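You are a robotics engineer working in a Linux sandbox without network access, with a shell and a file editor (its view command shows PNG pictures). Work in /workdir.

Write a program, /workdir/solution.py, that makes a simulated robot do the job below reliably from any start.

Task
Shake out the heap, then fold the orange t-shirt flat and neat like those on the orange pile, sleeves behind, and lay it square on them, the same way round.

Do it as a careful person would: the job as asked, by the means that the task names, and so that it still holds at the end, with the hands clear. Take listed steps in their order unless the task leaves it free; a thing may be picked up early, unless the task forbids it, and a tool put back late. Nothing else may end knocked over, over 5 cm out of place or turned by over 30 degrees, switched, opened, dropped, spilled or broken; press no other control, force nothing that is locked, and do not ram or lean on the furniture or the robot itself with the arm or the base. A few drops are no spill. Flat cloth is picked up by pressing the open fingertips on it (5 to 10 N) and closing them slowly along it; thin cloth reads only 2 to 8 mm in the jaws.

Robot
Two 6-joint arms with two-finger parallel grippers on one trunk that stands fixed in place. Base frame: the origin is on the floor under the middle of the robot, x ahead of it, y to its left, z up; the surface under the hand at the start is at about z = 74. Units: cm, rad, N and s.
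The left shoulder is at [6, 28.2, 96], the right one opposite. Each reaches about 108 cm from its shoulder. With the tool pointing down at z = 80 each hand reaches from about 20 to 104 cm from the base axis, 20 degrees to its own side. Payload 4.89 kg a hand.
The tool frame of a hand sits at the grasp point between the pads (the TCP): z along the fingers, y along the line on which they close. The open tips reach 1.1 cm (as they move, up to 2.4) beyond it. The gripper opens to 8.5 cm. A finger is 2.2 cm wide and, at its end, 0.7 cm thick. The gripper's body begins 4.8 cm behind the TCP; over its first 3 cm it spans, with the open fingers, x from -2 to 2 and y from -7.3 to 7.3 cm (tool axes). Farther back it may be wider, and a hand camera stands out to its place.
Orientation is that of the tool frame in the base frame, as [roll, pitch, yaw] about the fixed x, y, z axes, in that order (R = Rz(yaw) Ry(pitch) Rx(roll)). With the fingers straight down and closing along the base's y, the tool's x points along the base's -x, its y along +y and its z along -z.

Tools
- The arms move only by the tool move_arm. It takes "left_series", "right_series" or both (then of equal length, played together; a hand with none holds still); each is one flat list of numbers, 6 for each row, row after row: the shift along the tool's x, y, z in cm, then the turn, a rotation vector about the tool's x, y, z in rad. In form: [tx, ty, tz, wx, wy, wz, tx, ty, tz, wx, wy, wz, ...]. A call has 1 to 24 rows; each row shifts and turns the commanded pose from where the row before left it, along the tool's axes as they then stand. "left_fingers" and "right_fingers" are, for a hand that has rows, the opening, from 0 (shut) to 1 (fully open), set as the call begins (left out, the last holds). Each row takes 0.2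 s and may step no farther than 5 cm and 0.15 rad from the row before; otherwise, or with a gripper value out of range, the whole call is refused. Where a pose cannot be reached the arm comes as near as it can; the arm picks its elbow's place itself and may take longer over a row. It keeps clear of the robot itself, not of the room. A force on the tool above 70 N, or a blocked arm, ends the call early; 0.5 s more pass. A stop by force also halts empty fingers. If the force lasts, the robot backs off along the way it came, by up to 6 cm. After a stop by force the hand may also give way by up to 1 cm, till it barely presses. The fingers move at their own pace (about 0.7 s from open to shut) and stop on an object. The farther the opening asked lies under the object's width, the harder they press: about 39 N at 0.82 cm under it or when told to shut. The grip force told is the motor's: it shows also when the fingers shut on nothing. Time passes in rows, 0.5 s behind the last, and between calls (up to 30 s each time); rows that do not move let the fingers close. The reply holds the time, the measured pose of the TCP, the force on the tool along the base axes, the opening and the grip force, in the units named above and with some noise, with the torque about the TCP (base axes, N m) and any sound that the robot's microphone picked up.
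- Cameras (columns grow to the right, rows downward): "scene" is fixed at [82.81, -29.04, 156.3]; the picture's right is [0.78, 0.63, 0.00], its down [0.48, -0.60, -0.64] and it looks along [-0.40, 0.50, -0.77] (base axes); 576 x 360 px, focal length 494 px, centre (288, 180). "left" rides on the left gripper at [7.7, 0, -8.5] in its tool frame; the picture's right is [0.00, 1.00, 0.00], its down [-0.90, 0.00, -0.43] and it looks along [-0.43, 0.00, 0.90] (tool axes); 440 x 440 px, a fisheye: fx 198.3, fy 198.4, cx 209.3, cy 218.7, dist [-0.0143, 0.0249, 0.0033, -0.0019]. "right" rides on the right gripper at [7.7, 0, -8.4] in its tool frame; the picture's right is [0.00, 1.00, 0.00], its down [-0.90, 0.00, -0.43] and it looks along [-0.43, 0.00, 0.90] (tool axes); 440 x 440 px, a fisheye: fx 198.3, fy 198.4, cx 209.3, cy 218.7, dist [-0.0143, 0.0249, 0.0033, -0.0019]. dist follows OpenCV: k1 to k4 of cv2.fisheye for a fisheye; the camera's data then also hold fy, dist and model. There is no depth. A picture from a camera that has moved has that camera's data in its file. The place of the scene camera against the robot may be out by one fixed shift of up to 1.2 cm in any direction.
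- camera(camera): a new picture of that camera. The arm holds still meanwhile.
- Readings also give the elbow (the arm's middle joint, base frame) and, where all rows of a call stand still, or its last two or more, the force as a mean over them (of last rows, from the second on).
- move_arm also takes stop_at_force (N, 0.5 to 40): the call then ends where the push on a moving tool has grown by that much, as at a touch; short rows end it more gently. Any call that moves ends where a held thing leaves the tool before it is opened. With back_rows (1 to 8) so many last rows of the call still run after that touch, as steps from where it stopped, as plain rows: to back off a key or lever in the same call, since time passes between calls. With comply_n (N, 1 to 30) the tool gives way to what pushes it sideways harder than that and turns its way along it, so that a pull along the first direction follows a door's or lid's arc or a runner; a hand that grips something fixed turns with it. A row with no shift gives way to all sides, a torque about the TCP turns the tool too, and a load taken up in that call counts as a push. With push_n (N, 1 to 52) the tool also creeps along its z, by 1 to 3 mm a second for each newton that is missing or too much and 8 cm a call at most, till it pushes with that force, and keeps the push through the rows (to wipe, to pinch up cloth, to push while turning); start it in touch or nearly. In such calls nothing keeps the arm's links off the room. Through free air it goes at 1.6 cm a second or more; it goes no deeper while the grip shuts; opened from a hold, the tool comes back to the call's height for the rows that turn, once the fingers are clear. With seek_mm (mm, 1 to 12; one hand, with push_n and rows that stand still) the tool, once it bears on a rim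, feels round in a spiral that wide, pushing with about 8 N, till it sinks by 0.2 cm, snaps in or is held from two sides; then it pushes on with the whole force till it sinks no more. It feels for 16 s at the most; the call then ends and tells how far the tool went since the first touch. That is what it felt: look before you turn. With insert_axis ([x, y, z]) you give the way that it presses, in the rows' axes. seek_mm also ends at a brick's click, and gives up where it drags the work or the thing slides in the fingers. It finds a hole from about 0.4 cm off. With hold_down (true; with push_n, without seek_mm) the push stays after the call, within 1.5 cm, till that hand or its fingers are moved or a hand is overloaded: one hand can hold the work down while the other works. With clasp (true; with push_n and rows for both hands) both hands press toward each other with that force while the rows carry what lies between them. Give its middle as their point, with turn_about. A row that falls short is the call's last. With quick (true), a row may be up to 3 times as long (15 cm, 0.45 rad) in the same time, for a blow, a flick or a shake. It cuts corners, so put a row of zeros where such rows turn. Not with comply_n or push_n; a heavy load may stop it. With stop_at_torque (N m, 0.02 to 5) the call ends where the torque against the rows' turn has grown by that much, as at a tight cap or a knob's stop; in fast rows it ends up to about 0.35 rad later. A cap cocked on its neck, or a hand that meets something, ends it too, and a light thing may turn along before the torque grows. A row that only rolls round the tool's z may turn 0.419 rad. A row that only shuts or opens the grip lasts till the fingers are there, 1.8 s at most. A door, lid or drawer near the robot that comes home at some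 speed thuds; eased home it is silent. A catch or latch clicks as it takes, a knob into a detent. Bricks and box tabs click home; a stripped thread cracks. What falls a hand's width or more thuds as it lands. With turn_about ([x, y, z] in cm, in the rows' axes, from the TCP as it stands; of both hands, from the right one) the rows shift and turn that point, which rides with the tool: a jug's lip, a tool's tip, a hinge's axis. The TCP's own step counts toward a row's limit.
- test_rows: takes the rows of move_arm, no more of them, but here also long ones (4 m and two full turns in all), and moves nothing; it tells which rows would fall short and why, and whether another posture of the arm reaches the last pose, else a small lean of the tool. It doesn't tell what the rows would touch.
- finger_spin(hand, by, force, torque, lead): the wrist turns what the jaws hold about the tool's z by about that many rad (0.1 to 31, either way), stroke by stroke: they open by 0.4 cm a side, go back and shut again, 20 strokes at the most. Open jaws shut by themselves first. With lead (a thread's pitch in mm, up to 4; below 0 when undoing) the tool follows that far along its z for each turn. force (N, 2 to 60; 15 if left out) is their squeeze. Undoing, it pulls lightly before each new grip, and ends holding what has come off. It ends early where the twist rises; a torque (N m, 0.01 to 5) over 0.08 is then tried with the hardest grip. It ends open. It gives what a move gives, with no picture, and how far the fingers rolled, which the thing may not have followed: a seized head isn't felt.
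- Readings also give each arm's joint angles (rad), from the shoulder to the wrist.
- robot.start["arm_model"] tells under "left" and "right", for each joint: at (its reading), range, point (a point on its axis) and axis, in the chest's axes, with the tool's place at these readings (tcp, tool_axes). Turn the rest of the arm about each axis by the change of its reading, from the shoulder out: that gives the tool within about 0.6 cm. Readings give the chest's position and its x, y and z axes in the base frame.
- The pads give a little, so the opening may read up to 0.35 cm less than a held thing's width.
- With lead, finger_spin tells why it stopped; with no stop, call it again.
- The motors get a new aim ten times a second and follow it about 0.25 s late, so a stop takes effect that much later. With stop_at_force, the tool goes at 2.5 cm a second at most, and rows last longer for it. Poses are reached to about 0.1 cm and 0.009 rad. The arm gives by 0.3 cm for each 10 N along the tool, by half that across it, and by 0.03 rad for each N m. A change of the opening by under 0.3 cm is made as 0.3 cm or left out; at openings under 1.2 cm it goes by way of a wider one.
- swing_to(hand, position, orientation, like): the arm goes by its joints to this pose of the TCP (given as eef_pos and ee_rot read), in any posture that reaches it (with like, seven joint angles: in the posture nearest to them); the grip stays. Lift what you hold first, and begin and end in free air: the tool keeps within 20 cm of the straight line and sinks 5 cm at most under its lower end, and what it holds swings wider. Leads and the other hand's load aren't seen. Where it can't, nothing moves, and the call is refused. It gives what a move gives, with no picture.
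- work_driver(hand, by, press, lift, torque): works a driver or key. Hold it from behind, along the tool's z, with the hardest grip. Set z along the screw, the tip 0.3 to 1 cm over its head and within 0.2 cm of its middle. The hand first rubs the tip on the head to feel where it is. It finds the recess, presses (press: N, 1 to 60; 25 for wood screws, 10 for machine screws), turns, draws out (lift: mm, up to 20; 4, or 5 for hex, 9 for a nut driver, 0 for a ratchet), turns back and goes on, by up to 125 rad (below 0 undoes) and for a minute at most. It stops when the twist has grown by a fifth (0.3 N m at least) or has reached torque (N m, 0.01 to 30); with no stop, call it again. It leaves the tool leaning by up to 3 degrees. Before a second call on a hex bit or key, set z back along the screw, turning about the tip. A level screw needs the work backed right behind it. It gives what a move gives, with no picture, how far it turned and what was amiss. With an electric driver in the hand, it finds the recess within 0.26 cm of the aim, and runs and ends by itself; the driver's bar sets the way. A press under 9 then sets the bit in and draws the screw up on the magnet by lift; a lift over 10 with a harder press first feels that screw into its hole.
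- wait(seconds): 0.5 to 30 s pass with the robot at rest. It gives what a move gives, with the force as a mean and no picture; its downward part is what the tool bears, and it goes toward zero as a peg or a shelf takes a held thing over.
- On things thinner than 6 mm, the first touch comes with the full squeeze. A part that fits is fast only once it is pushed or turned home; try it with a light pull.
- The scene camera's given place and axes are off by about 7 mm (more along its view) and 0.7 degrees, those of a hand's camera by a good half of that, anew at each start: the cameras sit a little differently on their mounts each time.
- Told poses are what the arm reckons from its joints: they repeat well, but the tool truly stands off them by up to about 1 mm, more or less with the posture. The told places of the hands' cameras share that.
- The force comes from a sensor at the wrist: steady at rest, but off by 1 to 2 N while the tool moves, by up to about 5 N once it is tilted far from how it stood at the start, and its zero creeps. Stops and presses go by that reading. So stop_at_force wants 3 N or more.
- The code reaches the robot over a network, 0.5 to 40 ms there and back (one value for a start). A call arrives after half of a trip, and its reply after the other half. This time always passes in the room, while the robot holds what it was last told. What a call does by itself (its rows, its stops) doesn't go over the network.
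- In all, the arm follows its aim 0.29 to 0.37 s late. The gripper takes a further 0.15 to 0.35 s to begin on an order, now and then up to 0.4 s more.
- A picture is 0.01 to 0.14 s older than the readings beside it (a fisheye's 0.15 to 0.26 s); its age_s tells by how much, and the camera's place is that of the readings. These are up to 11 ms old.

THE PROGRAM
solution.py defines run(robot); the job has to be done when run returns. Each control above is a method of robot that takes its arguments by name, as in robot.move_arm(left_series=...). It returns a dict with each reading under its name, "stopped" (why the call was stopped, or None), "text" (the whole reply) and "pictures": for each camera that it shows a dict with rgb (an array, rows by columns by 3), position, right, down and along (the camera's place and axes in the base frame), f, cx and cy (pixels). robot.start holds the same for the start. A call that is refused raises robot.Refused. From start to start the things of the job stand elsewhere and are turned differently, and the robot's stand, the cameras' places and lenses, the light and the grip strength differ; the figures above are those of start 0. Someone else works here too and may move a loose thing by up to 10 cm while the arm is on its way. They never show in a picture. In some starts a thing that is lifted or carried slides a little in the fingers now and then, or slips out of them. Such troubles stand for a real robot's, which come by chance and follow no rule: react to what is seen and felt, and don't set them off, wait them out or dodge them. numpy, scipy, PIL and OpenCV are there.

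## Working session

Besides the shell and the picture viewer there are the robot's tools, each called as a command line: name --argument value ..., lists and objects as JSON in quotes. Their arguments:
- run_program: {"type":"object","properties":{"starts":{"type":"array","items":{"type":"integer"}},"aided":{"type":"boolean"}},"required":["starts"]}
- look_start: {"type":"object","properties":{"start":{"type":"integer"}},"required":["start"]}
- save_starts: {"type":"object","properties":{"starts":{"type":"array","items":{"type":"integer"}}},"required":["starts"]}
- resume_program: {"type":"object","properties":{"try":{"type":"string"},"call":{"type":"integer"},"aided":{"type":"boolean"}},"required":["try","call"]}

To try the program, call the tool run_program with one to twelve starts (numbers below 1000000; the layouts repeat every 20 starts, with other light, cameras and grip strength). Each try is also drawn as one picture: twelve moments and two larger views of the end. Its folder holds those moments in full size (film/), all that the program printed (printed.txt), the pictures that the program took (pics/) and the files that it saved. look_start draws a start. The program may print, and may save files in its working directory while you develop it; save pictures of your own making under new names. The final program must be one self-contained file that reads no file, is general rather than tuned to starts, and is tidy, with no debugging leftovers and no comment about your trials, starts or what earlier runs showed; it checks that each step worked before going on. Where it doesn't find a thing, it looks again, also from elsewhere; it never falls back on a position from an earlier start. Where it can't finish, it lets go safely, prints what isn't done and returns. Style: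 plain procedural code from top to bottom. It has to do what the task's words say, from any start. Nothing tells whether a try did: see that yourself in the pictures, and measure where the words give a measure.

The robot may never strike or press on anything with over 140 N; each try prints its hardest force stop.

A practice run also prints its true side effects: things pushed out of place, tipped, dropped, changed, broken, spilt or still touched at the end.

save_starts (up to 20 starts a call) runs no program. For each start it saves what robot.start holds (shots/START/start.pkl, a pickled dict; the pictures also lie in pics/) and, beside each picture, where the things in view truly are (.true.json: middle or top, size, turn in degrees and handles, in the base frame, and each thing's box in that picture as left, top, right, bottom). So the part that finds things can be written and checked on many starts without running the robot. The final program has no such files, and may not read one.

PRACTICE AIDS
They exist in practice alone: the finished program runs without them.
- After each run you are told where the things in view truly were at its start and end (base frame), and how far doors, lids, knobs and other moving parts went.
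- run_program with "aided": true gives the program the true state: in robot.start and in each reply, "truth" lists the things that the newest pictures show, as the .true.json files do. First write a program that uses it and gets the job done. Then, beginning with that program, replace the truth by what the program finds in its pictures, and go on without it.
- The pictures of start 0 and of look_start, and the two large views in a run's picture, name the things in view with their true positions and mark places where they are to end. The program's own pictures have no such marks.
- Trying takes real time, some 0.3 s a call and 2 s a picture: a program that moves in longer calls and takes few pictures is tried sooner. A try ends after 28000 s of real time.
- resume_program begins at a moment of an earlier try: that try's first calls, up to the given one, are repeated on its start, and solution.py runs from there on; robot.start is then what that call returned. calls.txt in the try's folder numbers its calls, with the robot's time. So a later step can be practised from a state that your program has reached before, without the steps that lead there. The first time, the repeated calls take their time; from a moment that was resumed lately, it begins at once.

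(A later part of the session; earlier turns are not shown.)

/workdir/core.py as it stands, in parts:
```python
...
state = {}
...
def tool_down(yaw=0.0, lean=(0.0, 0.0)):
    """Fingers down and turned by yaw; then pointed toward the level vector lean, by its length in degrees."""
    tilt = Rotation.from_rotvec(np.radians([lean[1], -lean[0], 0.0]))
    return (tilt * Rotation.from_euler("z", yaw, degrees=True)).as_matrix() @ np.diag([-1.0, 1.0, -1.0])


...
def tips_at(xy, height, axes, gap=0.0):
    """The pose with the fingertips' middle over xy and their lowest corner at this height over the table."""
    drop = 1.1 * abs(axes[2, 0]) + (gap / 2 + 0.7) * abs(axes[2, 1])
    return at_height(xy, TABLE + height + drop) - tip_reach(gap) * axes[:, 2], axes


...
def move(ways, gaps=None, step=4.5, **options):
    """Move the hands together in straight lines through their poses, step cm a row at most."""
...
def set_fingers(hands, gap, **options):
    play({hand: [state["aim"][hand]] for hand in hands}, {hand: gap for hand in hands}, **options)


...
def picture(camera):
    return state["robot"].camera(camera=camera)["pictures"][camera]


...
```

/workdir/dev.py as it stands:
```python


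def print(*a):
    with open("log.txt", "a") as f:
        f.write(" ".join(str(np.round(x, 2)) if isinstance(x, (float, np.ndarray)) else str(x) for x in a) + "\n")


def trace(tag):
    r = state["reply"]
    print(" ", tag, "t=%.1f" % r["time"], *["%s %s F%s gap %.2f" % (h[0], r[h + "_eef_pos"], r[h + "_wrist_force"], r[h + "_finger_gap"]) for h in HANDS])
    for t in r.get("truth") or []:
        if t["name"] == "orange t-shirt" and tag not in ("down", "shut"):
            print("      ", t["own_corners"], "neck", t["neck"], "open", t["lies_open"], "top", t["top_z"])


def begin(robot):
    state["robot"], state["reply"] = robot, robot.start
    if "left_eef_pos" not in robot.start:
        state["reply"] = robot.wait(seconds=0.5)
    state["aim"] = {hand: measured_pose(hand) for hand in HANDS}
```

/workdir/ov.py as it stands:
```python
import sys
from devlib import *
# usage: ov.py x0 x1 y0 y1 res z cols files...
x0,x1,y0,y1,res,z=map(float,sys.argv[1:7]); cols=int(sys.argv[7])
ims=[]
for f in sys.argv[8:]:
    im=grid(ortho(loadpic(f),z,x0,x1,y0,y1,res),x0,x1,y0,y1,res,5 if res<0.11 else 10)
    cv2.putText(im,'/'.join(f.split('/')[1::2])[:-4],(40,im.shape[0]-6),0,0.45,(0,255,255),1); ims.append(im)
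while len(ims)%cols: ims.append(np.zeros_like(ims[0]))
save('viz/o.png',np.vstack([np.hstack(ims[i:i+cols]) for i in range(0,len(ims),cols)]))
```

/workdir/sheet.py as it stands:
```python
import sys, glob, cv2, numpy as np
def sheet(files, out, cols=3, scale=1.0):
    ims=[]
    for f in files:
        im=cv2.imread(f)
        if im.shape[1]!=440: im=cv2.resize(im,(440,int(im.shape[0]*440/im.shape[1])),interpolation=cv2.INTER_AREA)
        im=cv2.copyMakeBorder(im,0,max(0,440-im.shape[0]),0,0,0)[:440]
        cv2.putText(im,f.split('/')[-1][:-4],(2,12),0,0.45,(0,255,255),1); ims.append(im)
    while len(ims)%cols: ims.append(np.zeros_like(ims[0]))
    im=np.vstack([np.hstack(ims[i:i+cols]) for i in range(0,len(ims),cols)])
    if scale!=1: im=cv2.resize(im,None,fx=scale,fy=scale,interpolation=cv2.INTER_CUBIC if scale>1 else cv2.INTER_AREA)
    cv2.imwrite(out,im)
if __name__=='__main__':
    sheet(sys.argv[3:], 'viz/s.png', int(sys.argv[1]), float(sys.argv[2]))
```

View /workdir/runs/017_start0/film.png

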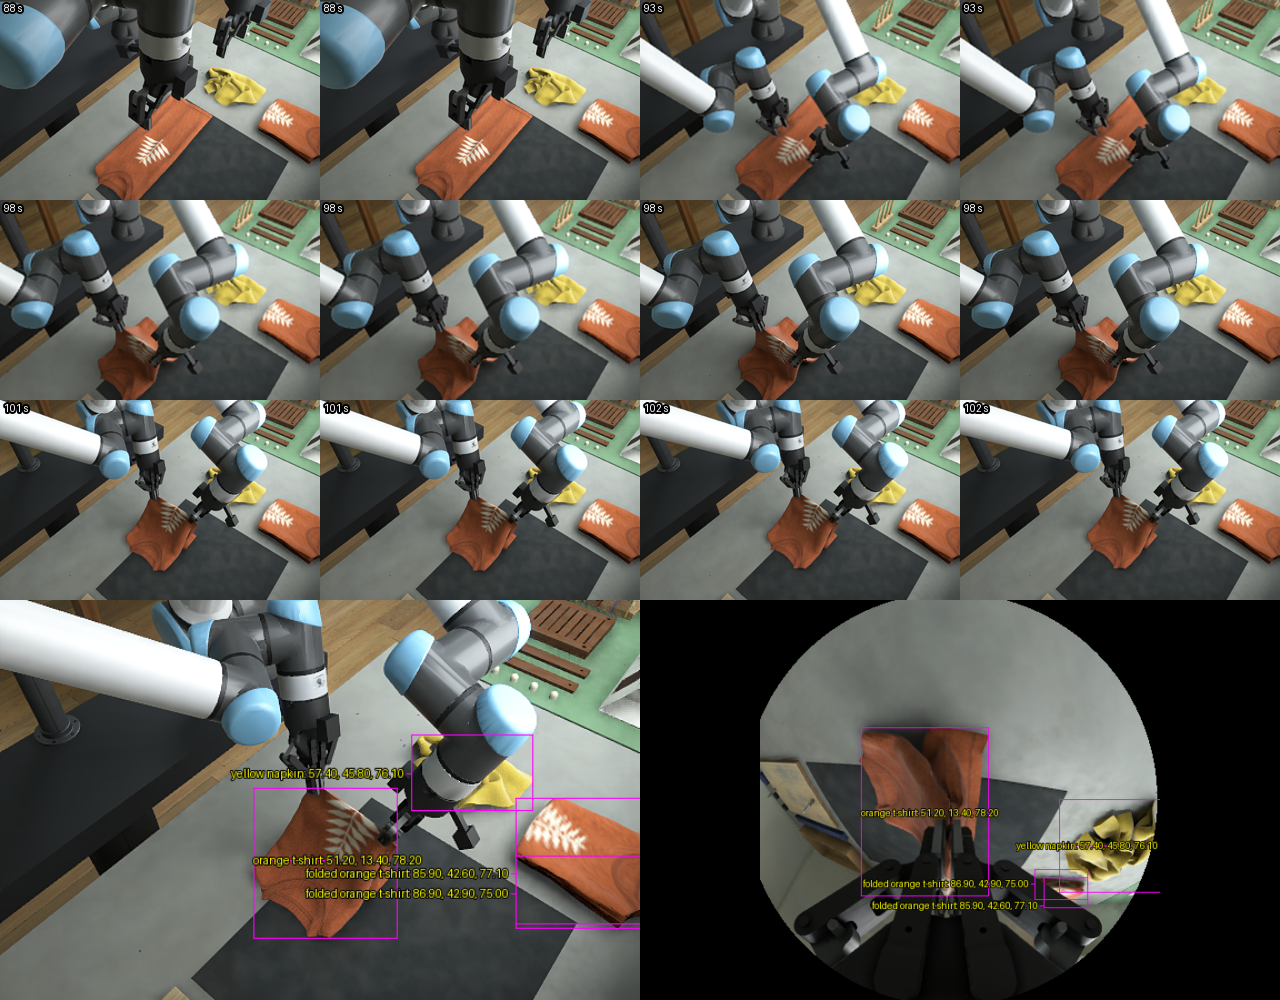

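View /workdir/viz/s.png

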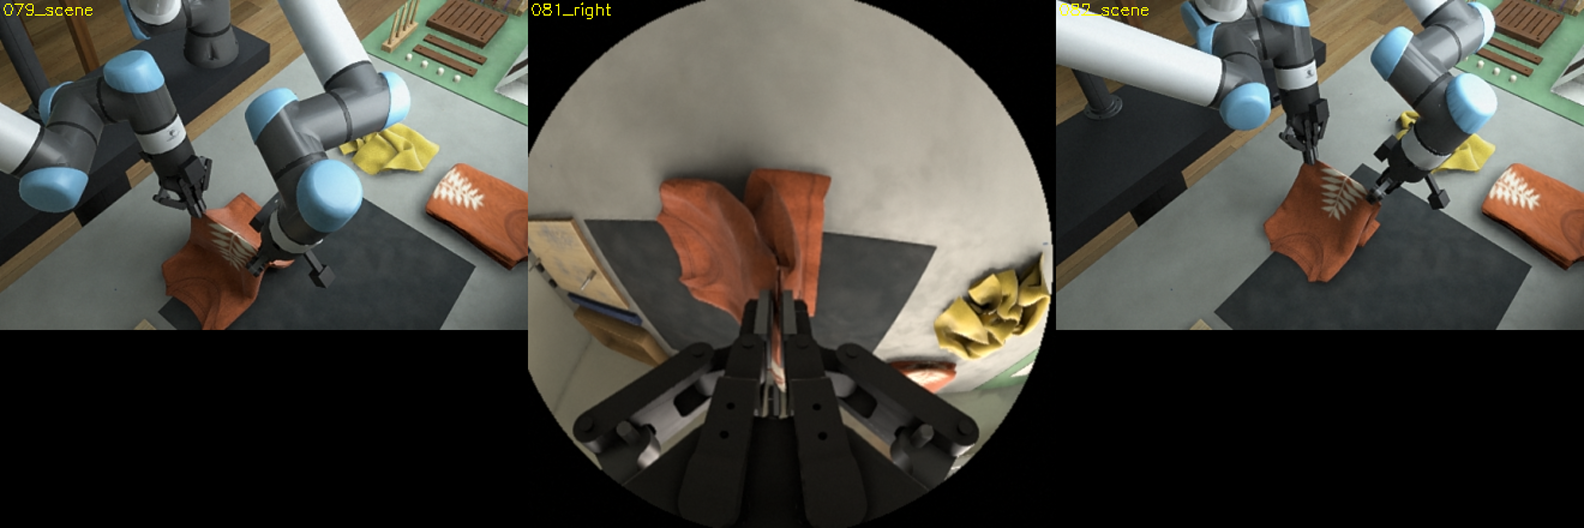

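```bash
cd /workdir && cat > m5.py <<'E'


def run(robot):
    begin(robot)
    move({"right": [(np.array([74.0, -6.0, 81.0]), tool_down(180 - 20, (-45, 25)))]} if False else
         {"right": [(np.array([68.0, -8.0, 82.0]), tool_down(90, (-10, 45)))]}, step=10)
    move({"right": [state["aim"]["right"]]})
    picture("right")
    axes = tool_down(0)
    for y in (10, 12, 14, 16):
        move({"left": [tips_at((60.0, y), 5, axes), tips_at((60.0, y), 0.8, axes)]}, {"left": 0}, step=8)
        set_fingers(["left"], 0, push_n=25)
        trace("press")
        if y == 10:
            picture("right")
        move({"left": [tips_at((60.0, y), 5, axes)]})
    move({"left": [tips_at((60.0, 20), 22, axes)]}, step=9)
    picture("right")
    picture("left")
    trace("end")
E
cat core.py dev.py m5.py > solution.py
```

```text
(no output)
```

resume_program --try "014_start0" --call 55 --aided true

```text
start 0: the program crashed; ended at 105 s after 16 calls; force stops 0; side effects: none; picture: runs/018_start0/film.png
truly, at the start (base frame, cm): orange t-shirt middle [54.8, 1.5, 77.6], its own corners (two of the hem, then the upper outer ends) [[48.8, 1.3, 74.4], [54.5, 1.8, 74.3], [58.2, -7.8, 74.3], [50.5, 8.6, 74.3]], the middle of its top edge [63.2, 0.1, 74.4], 19% lying open; clamp board middle [58.5, -33.5, 76.9], turned -90.0 degrees; blue clamp bar middle [74.7, -33.5, 74.7], turned -90.0 degrees; black knob nut middle [63.0, -52.7, 74.8], turned 90.0 degrees; yellow napkin middle [57.4, 45.8, 76.1], its own corners [[53.3, 51.2, 74.0], [49.5, 39.9, 75.0], [55.0, 38.0, 74.1], [69.3, 56.1, 74.1]], 26% lying open; round blue block middle [55.0, -53.5, 74.8], turned 90.0 degrees; black knob nut middle [69.5, -52.7, 74.8], turned 90.0 degrees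; shallow wooden tray middle [89.2, -34.4, 76.2], turned -94.0 degrees; folded orange t-shirt middle [85.9, 42.6, 77.1], turned -90.0 degrees
truly, at the end (base frame, cm): orange t-shirt middle [51.2, 6.5, 74.9], its own corners (two of the hem, then the upper outer ends) [[52.6, 28.6, 74.3], [46.4, 28.8, 74.2], [54.6, -4.4, 74.7], [44.8, -3.5, 74.1]], the middle of its top edge [52.3, -13.3, 74.4], 52% lying open; blue clamp bar middle [74.7, -33.5, 74.7], turned -90.0 degrees; clamp board middle [58.5, -33.5, 76.9], turned -90.0 degrees; yellow napkin middle [57.4, 45.8, 76.1], its own corners [[53.3, 51.2, 74.0], [49.5, 39.9, 75.0], [55.0, 38.0, 74.1], [69.3, 56.1, 74.1]], 26% lying open; shallow wooden tray middle [89.2, -34.4, 76.2], turned -94.0 degrees; folded orange t-shirt middle [85.9, 42.6, 77.1], turned -90.0 degrees; folded orange t-shirt middle [86.9, 42.9, 75.0], turned -93.0 degrees
Traceback (most recent call last):
  File "solution.py", line 664, in run
    move({"left": [tips_at((60.0, y), 5, axes)]})
    ~~~~^^^^^^^^^^^^^^^^^^^^^^^^^^^^^^^^^^^^^^^^^
  File "solution.py", line 136, in move
    play({hand: [(row[:3], tool_down(row[3], row[4:])) for start, end, count in zip(stop, stop[1:], counts)
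    ~~~~^^^^^^^^^^^^^^^^^^^^^^^^^^^^^^^^^^^^^^^^^^^^^^^^^^^^^^^^^^^^^^^^^^^^^^^^^^^^^^^^^^^^^^^^^^^^^^^^^^^
  File "solution.py", line 115, in play
    raise Setback(f"a move ended early ({stopped or 'out of reach'})")
<run_path>.Setback: a move ended early (out of reach)
```

```bash
cd /workdir && cat runs/018_start0/log.txt; python3 sheet.py 2 1.6 $(ls runs/018_start0/pics/*.png | tail -4)
```

```text
  press t=94.5 l [59.96, 9.92, 76.92] F[-1.0, 0.4, 7.4] gap 0.00 r [68.13, -7.84, 82.0] F[-1.3, -0.5, 0.8] gap 8.51
       [[52.6, 28.6, 74.3], [46.4, 28.8, 74.2], [54.6, -4.4, 74.7], [44.8, -3.5, 74.1]] neck [52.3, -13.3, 74.4] open 0.52 top 76.4
  press t=97.4 l [60.0, 12.0, 76.89] F[-1.7, -0.1, 12.6] gap 0.00 r [68.12, -7.85, 82.01] F[-0.8, -0.5, 0.8] gap 8.51
       [[52.6, 28.6, 74.3], [46.4, 28.8, 74.2], [54.6, -4.4, 74.7], [44.8, -3.5, 74.1]] neck [52.3, -13.3, 74.4] open 0.52 top 76.4
  press t=100.5 l [59.99, 13.97, 76.86] F[-3.5, 1.2, 20.0] gap 0.00 r [68.11, -7.85, 82.03] F[-1.4, -0.5, 1.2] gap 8.51
       [[52.6, 28.6, 74.3], [46.4, 28.8, 74.2], [54.6, -4.4, 74.7], [44.8, -3.5, 74.1]] neck [52.3, -13.3, 74.4] open 0.52 top 76.4
  press t=103.6 l [60.0, 16.01, 76.87] F[-4.3, 0.7, 20.4] gap 0.00 r [68.11, -7.85, 82.03] F[-0.7, -0.5, 1.0] gap 8.51
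       [[52.6, 28.6, 74.3], [46.4, 28.8, 74.2], [54.6, -4.4, 74.7], [44.8, -3.5, 74.1]] neck [52.3, -13.3, 74.4] open 0.52 top 76.4
MISSED left [60.  16.  81.4] [59.95 16.06 80.51] time: 104.7 | left_eef_pos: [59.95, 16.06, 80.51] | left_ee_rot: [3.142, 0.002, 3.14] | left_wrist_force: [-0.2, -0.2, -0.4] | left_torque: [0.05, -0.01, -0.03] | left_finger_gap: 0.0 | left_grasp_force: 30.6 | left_joint angles: [0.223, 0.518, 0.0, 1.855, 2.377, 1.573, 0.222] | left_elbow: [26.43, 36.68, 132.9] | right_eef_pos: [68.14, -7.84, 81.99] | right_ee_rot: [2.923, 0.785, -1.661] | right_wrist_force: [-0.9, -0.2, 1.1] | right_torque: [-0.01, -0.12, -0.01] | right_finger_gap: 8.51 | right_grasp_force: 0.1 | right_joint angles: [0.056, 0.737, 0.0, 1.599, 2.169, 0.775, -1.587] | right_elbow: [34.49, -39.7, 127.48] | left joints allow a turn about the tool's z of: [3.142, -2.793] | chest position: [-0.0, 0.01, 95.98] | chest axes: [[1.0, 0.0, 0.0], [0.0, 1.0, 0.0], [0.0, 0.0, 1.0]]
```

View /workdir/viz/s.png

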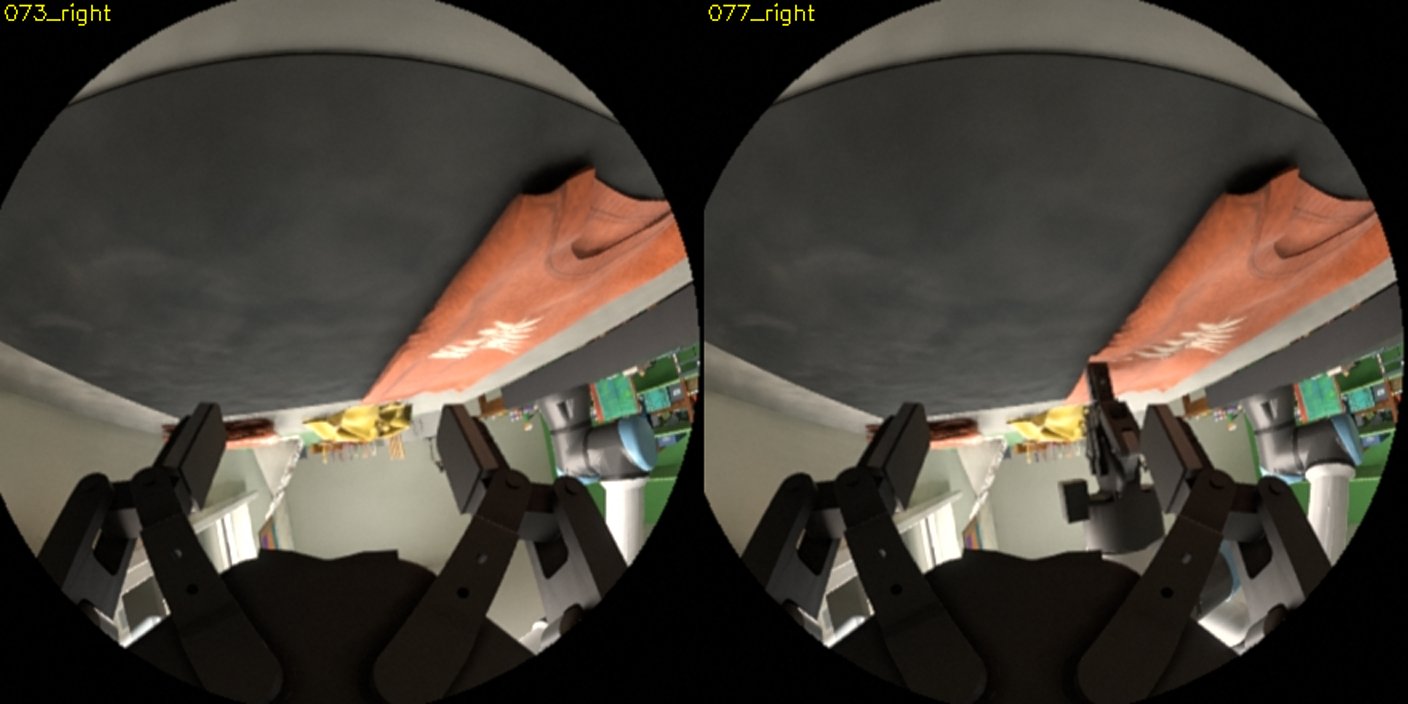

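```bash
cd /workdir && ls runs/018_start0/film; python3 - <<'E'
import cv2,numpy as np
f=cv2.imread('runs/018_start0/film.png'); print(f.shape)
a=cv2.imread('runs/018_start0/pics/073_right.png')
b=f[600:1000,760:1160]; b=cv2.resize(b,(440,440))
c=cv2.imread(sorted(__import__('glob').glob('runs/018_start0/film/*'))[-1]); print(c.shape)
A=cv2.resize(a[150:290,190:350],None,fx=4.5,fy=4.5,interpolation=cv2.INTER_CUBIC);B=cv2.resize(b[150:290,190:350],None,fx=4.5,fy=4.5,interpolation=cv2.INTER_CUBIC)
cv2.imwrite('viz/s.png',np.hstack([A,B]))
E
```

```text
00_88s.png
01_88s.png
02_94s.png
03_94s.png
04_94s.png
05_94s.png
06_100s.png
07_100s.png
08_100s.png
09_100s.png
10_105s.png
11_105s.png
(1000, 1280, 3)
(400, 640, 3)
```

View /workdir/runs/018_start0/film.png

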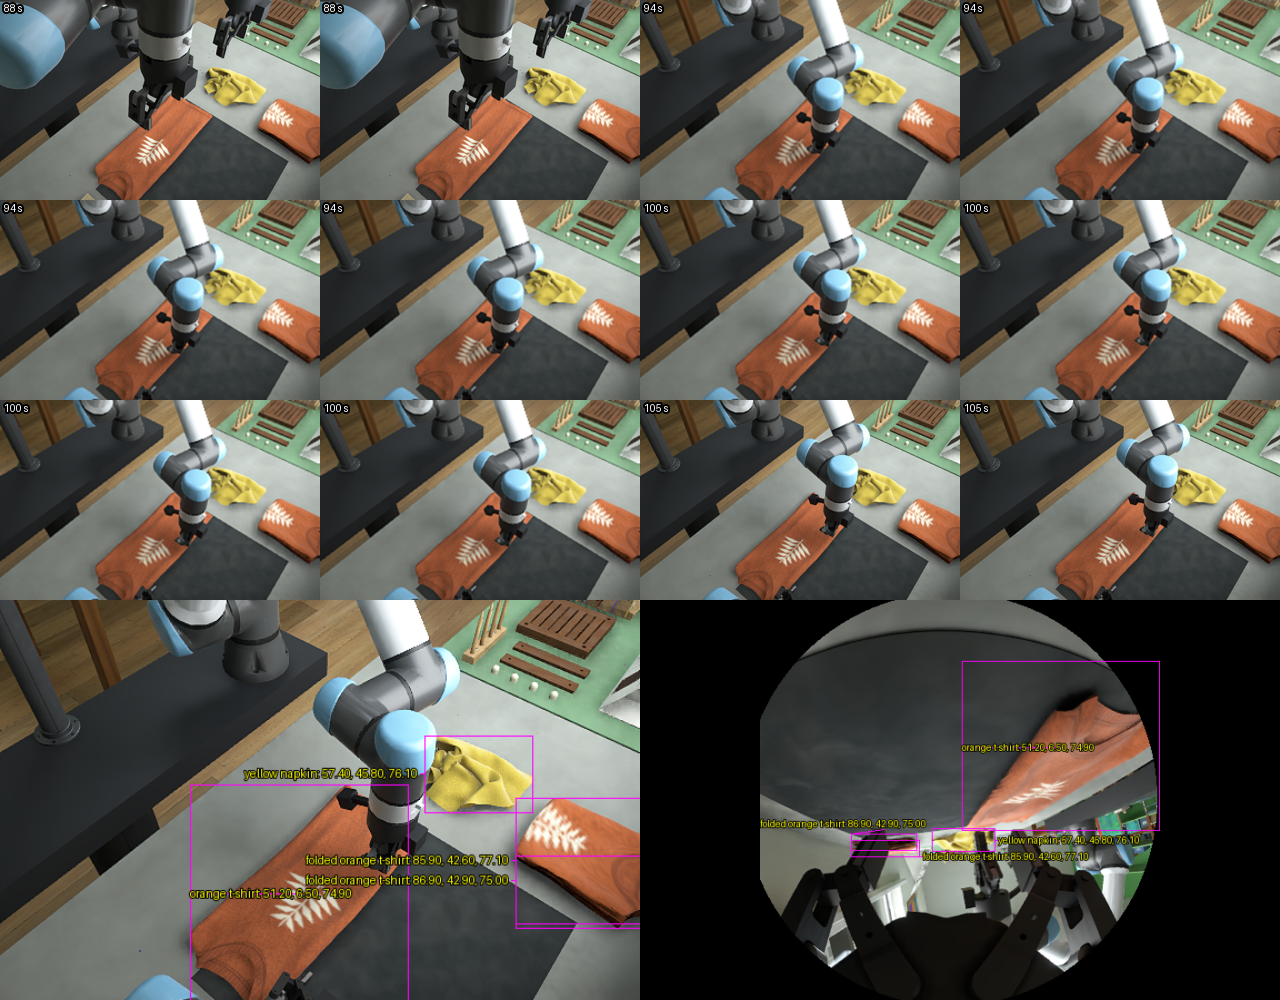

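```bash
cd /workdir
ls runs/014_start0/pics runs/014_start3/pics | grep png | tr '\n' ' '; python3 ov.py 25 95 -25 45 0.125 74.6 3 runs/014_start0/pics/038_left.png runs/014_start0/pics/039_right.png runs/006_start0/pics/058_left.png runs/006_start0/pics/059_right.png runs/006_start0/pics/070_left.png runs/007_start0/pics/071_left.png; cat runs/014_start0/printed.txt | cut -c1-250 | tail -30
```

```text
000_left.png 000_right.png 000_scene.png 003_left.png 004_right.png 006_left.png 029_left.png 030_right.png 046_left.png 048_right.png 060_left.png 061_right.png 062_scene.png 069_left.png 070_right.png 000_left.png 000_right.png 000_scene.png 003_left.png 004_right.png 006_left.png 029_left.png 030_right.png 046_left.png 047_right.png 060_left.png 061_right.png 062_scene.png 069_left.png 070_right.png   print 51.8125
HEM [51.375 11.25 ] [ 0.99996528 -0.00833304] True 13.95077597007738
  down t=40.4 l [52.69, 25.66, 76.73] F[-0.5, 0.3, 5.6] gap 4.22 r [52.27, -3.11, 76.64] F[-1.1, 0.9, 4.9] gap 4.25
  shut t=42.1 l [52.72, 25.71, 76.88] F[1.2, -0.5, 5.6] gap 0.33 r [52.35, -3.13, 76.86] F[0.1, 1.1, 6.6] gap 0.18
  lifted t=45.2 l [60.92, 22.4, 126.38] F[-0.4, -1.1, 0.1] gap 0.33 r [60.85, -6.29, 126.42] F[-0.9, 0.5, -0.3] gap 0.18
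       [[61.1, 22.2, 123.9], [61.0, -5.9, 124.6], [62.7, -7.1, 90.1], [63.2, 23.1, 91.2]] neck [60.7, 9.3, 83.7] open 0.17 top 127.0
  half 14.8 pull 0.8
  half 16.5 pull 5.7
  shaken t=49.5 l [60.96, 24.05, 126.33] F[-0.5, -1.5, -0.1] gap 0.33 r [60.88, -7.98, 126.32] F[-0.9, 0.8, -0.8] gap 0.18
       [[61.2, 23.9, 123.8], [61.1, -7.6, 124.5], [57.1, -8.7, 90.3], [57.2, 24.6, 91.1]] neck [57.5, 9.7, 83.8] open 0.12 top 126.8
LOOK area 1401 [0.17, 2.61, 2.97]
  look t=59.2 l [63.66, 20.92, 115.61] F[-0.4, 0.2, -0.2] gap 8.51 r [63.53, -4.92, 115.65] F[-0.8, 0.1, 0.5] gap 8.47
       [[31.8, 24.5, 74.2], [32.4, -7.3, 74.7], [63.3, -7.2, 74.3], [61.6, 23.8, 74.3]] neck [74.1, 9.0, 74.4] open 0.92 top 77.0
  print 57.875
HEM [31.75   8.125] [0.99986343 0.01652667] True 1.1708422384411936
  fit hem [3.177e+01 8.170e+00 2.000e-02 1.597e+01] neck shift [ 1.13 -0.45] misfit 0.19
  grips [33.4547149  -1.01038692] [71.90367315 -0.6570335 ] top 41.650581905216136
  down t=63.6 l [33.06, -1.06, 76.62] F[0.4, -0.1, 1.0] gap 4.25 r [72.21, -0.67, 76.67] F[-2.5, 0.0, 9.4] gap 4.29
  shut t=69.3 l [33.12, -1.04, 76.74] F[0.8, -0.9, 5.1] gap 0.33 r [72.26, -0.72, 76.91] F[-0.7, 0.6, 6.2] gap 0.48
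  lifted t=73.2 l [47.06, 27.46, 116.44] F[-0.6, -1.2, 0.0] gap 0.33 r [46.9, -11.33, 116.42] F[-1.0, -0.1, 0.4] gap 0.33
       [[48.6, 28.5, 90.9], [44.8, 27.3, 111.8], [43.8, -5.4, 102.2], [45.7, -4.2, 82.0]] neck [45.8, -12.4, 106.6] open 0.16 top 116.4
  half 19.9 pull 1.1
  half 21.6 pull 7.8
  shaken t=77.5 l [47.05, 29.13, 116.47] F[-0.1, -1.7, -0.2] gap 0.33 r [46.88, -13.01, 116.48] F[-1.3, 0.2, -0.5] gap 0.33
       [[48.6, 28.3, 90.6], [45.3, 28.2, 110.8], [42.9, -4.4, 103.3], [45.5, -4.1, 82.2]] neck [46.9, -13.5, 106.2] open 0.11 top 116.2
  turn t=80.4 l [64.0, 28.63, 93.4] F[-0.4, -1.4, -0.1] gap 0.33 r [63.88, -12.63, 93.44] F[-1.4, 1.0, 0.2] gap 0.33
       [[55.7, 28.6, 74.4], [61.8, 28.4, 87.0], [60.3, -4.9, 79.3], [46.2, -3.9, 74.3]] neck [64.4, -13.7, 82.5] open 0.35 top 92.5
STRIP ((51.575660705566406, 7.101178169250488), (18.407302856445312, 43.28425979614258), 0.38452962040901184) (17, 20)
  end t=88.8 l [63.54, 20.85, 115.78] F[-0.4, 0.1, -0.3] gap 8.51 r [63.38, -4.76, 115.8] F[-0.4, 0.1, 0.6] gap 8.51
       [[52.6, 28.6, 74.3], [46.4, 28.8, 74.2], [54.6, -4.4, 74.7], [44.8, -3.5, 74.1]] neck [52.3, -13.3, 74.4] open 0.52 top 76.4Traceback (most recent call last):
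  File "/workdir/ov.py", line 7, in <module>
    im=grid(ortho(loadpic(f),z,x0,x1,y0,y1,res),x0,x1,y0,y1,res,5 if res<0.11 else 10)
                  ~~~~~~~^^^
  File "/workdir/devlib.py", line 28, in loadpic
    d=json.load(open(path[:-4]+'.json')); d={k:(np.array(v) if isinstance(v,list) else v) for k,v in d.items()}
                ~~~~^^^^^^^^^^^^^^^^^^^
FileNotFoundError: [Errno 2] No such file or directory: 'runs/014_start0/pics/038_left.json'
```

View /workdir/viz/o.png

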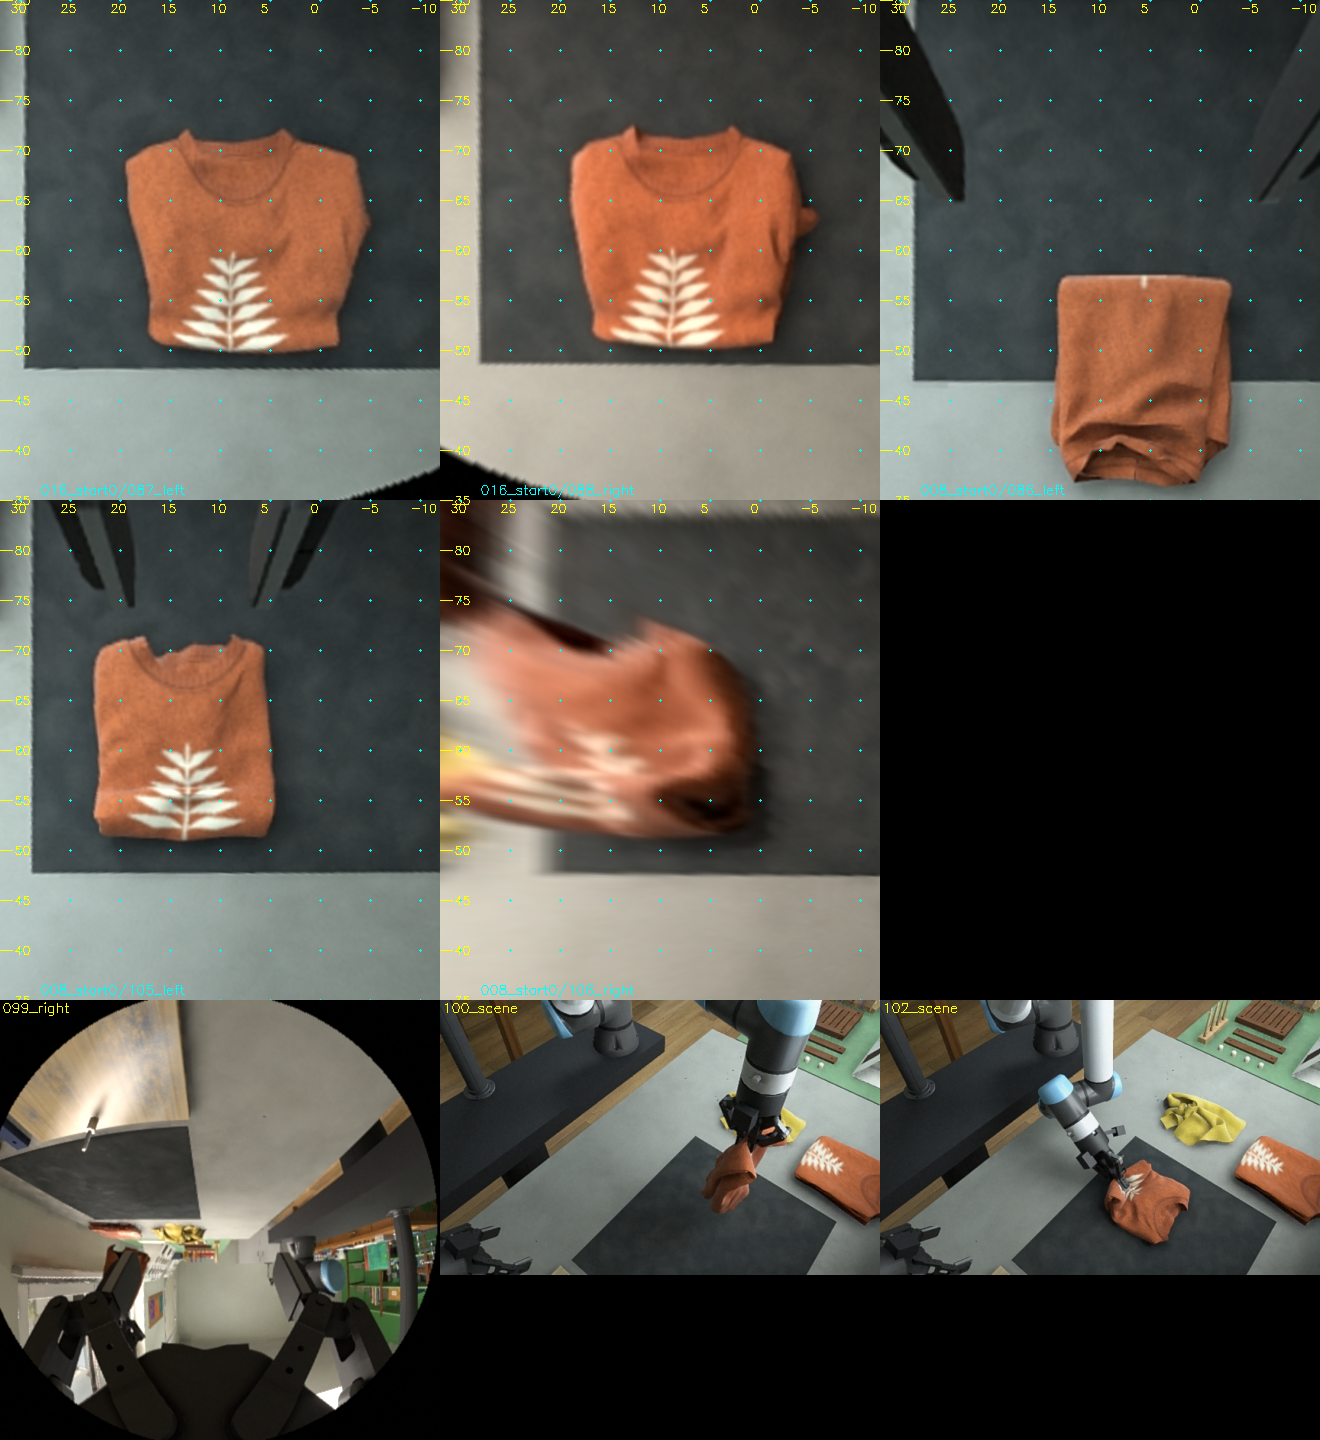

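```bash
cd /workdir && python3 ov.py 25 95 -25 45 0.14 74.6 3 runs/014_start0/pics/046_left.png runs/014_start3/pics/046_left.png runs/014_start8/pics/04[6-8]_left.png runs/006_start0/pics/058_left.png runs/006_start0/pics/070_left.png runs/007_start0/pics/071_left.png
```

```text
(no output)
```

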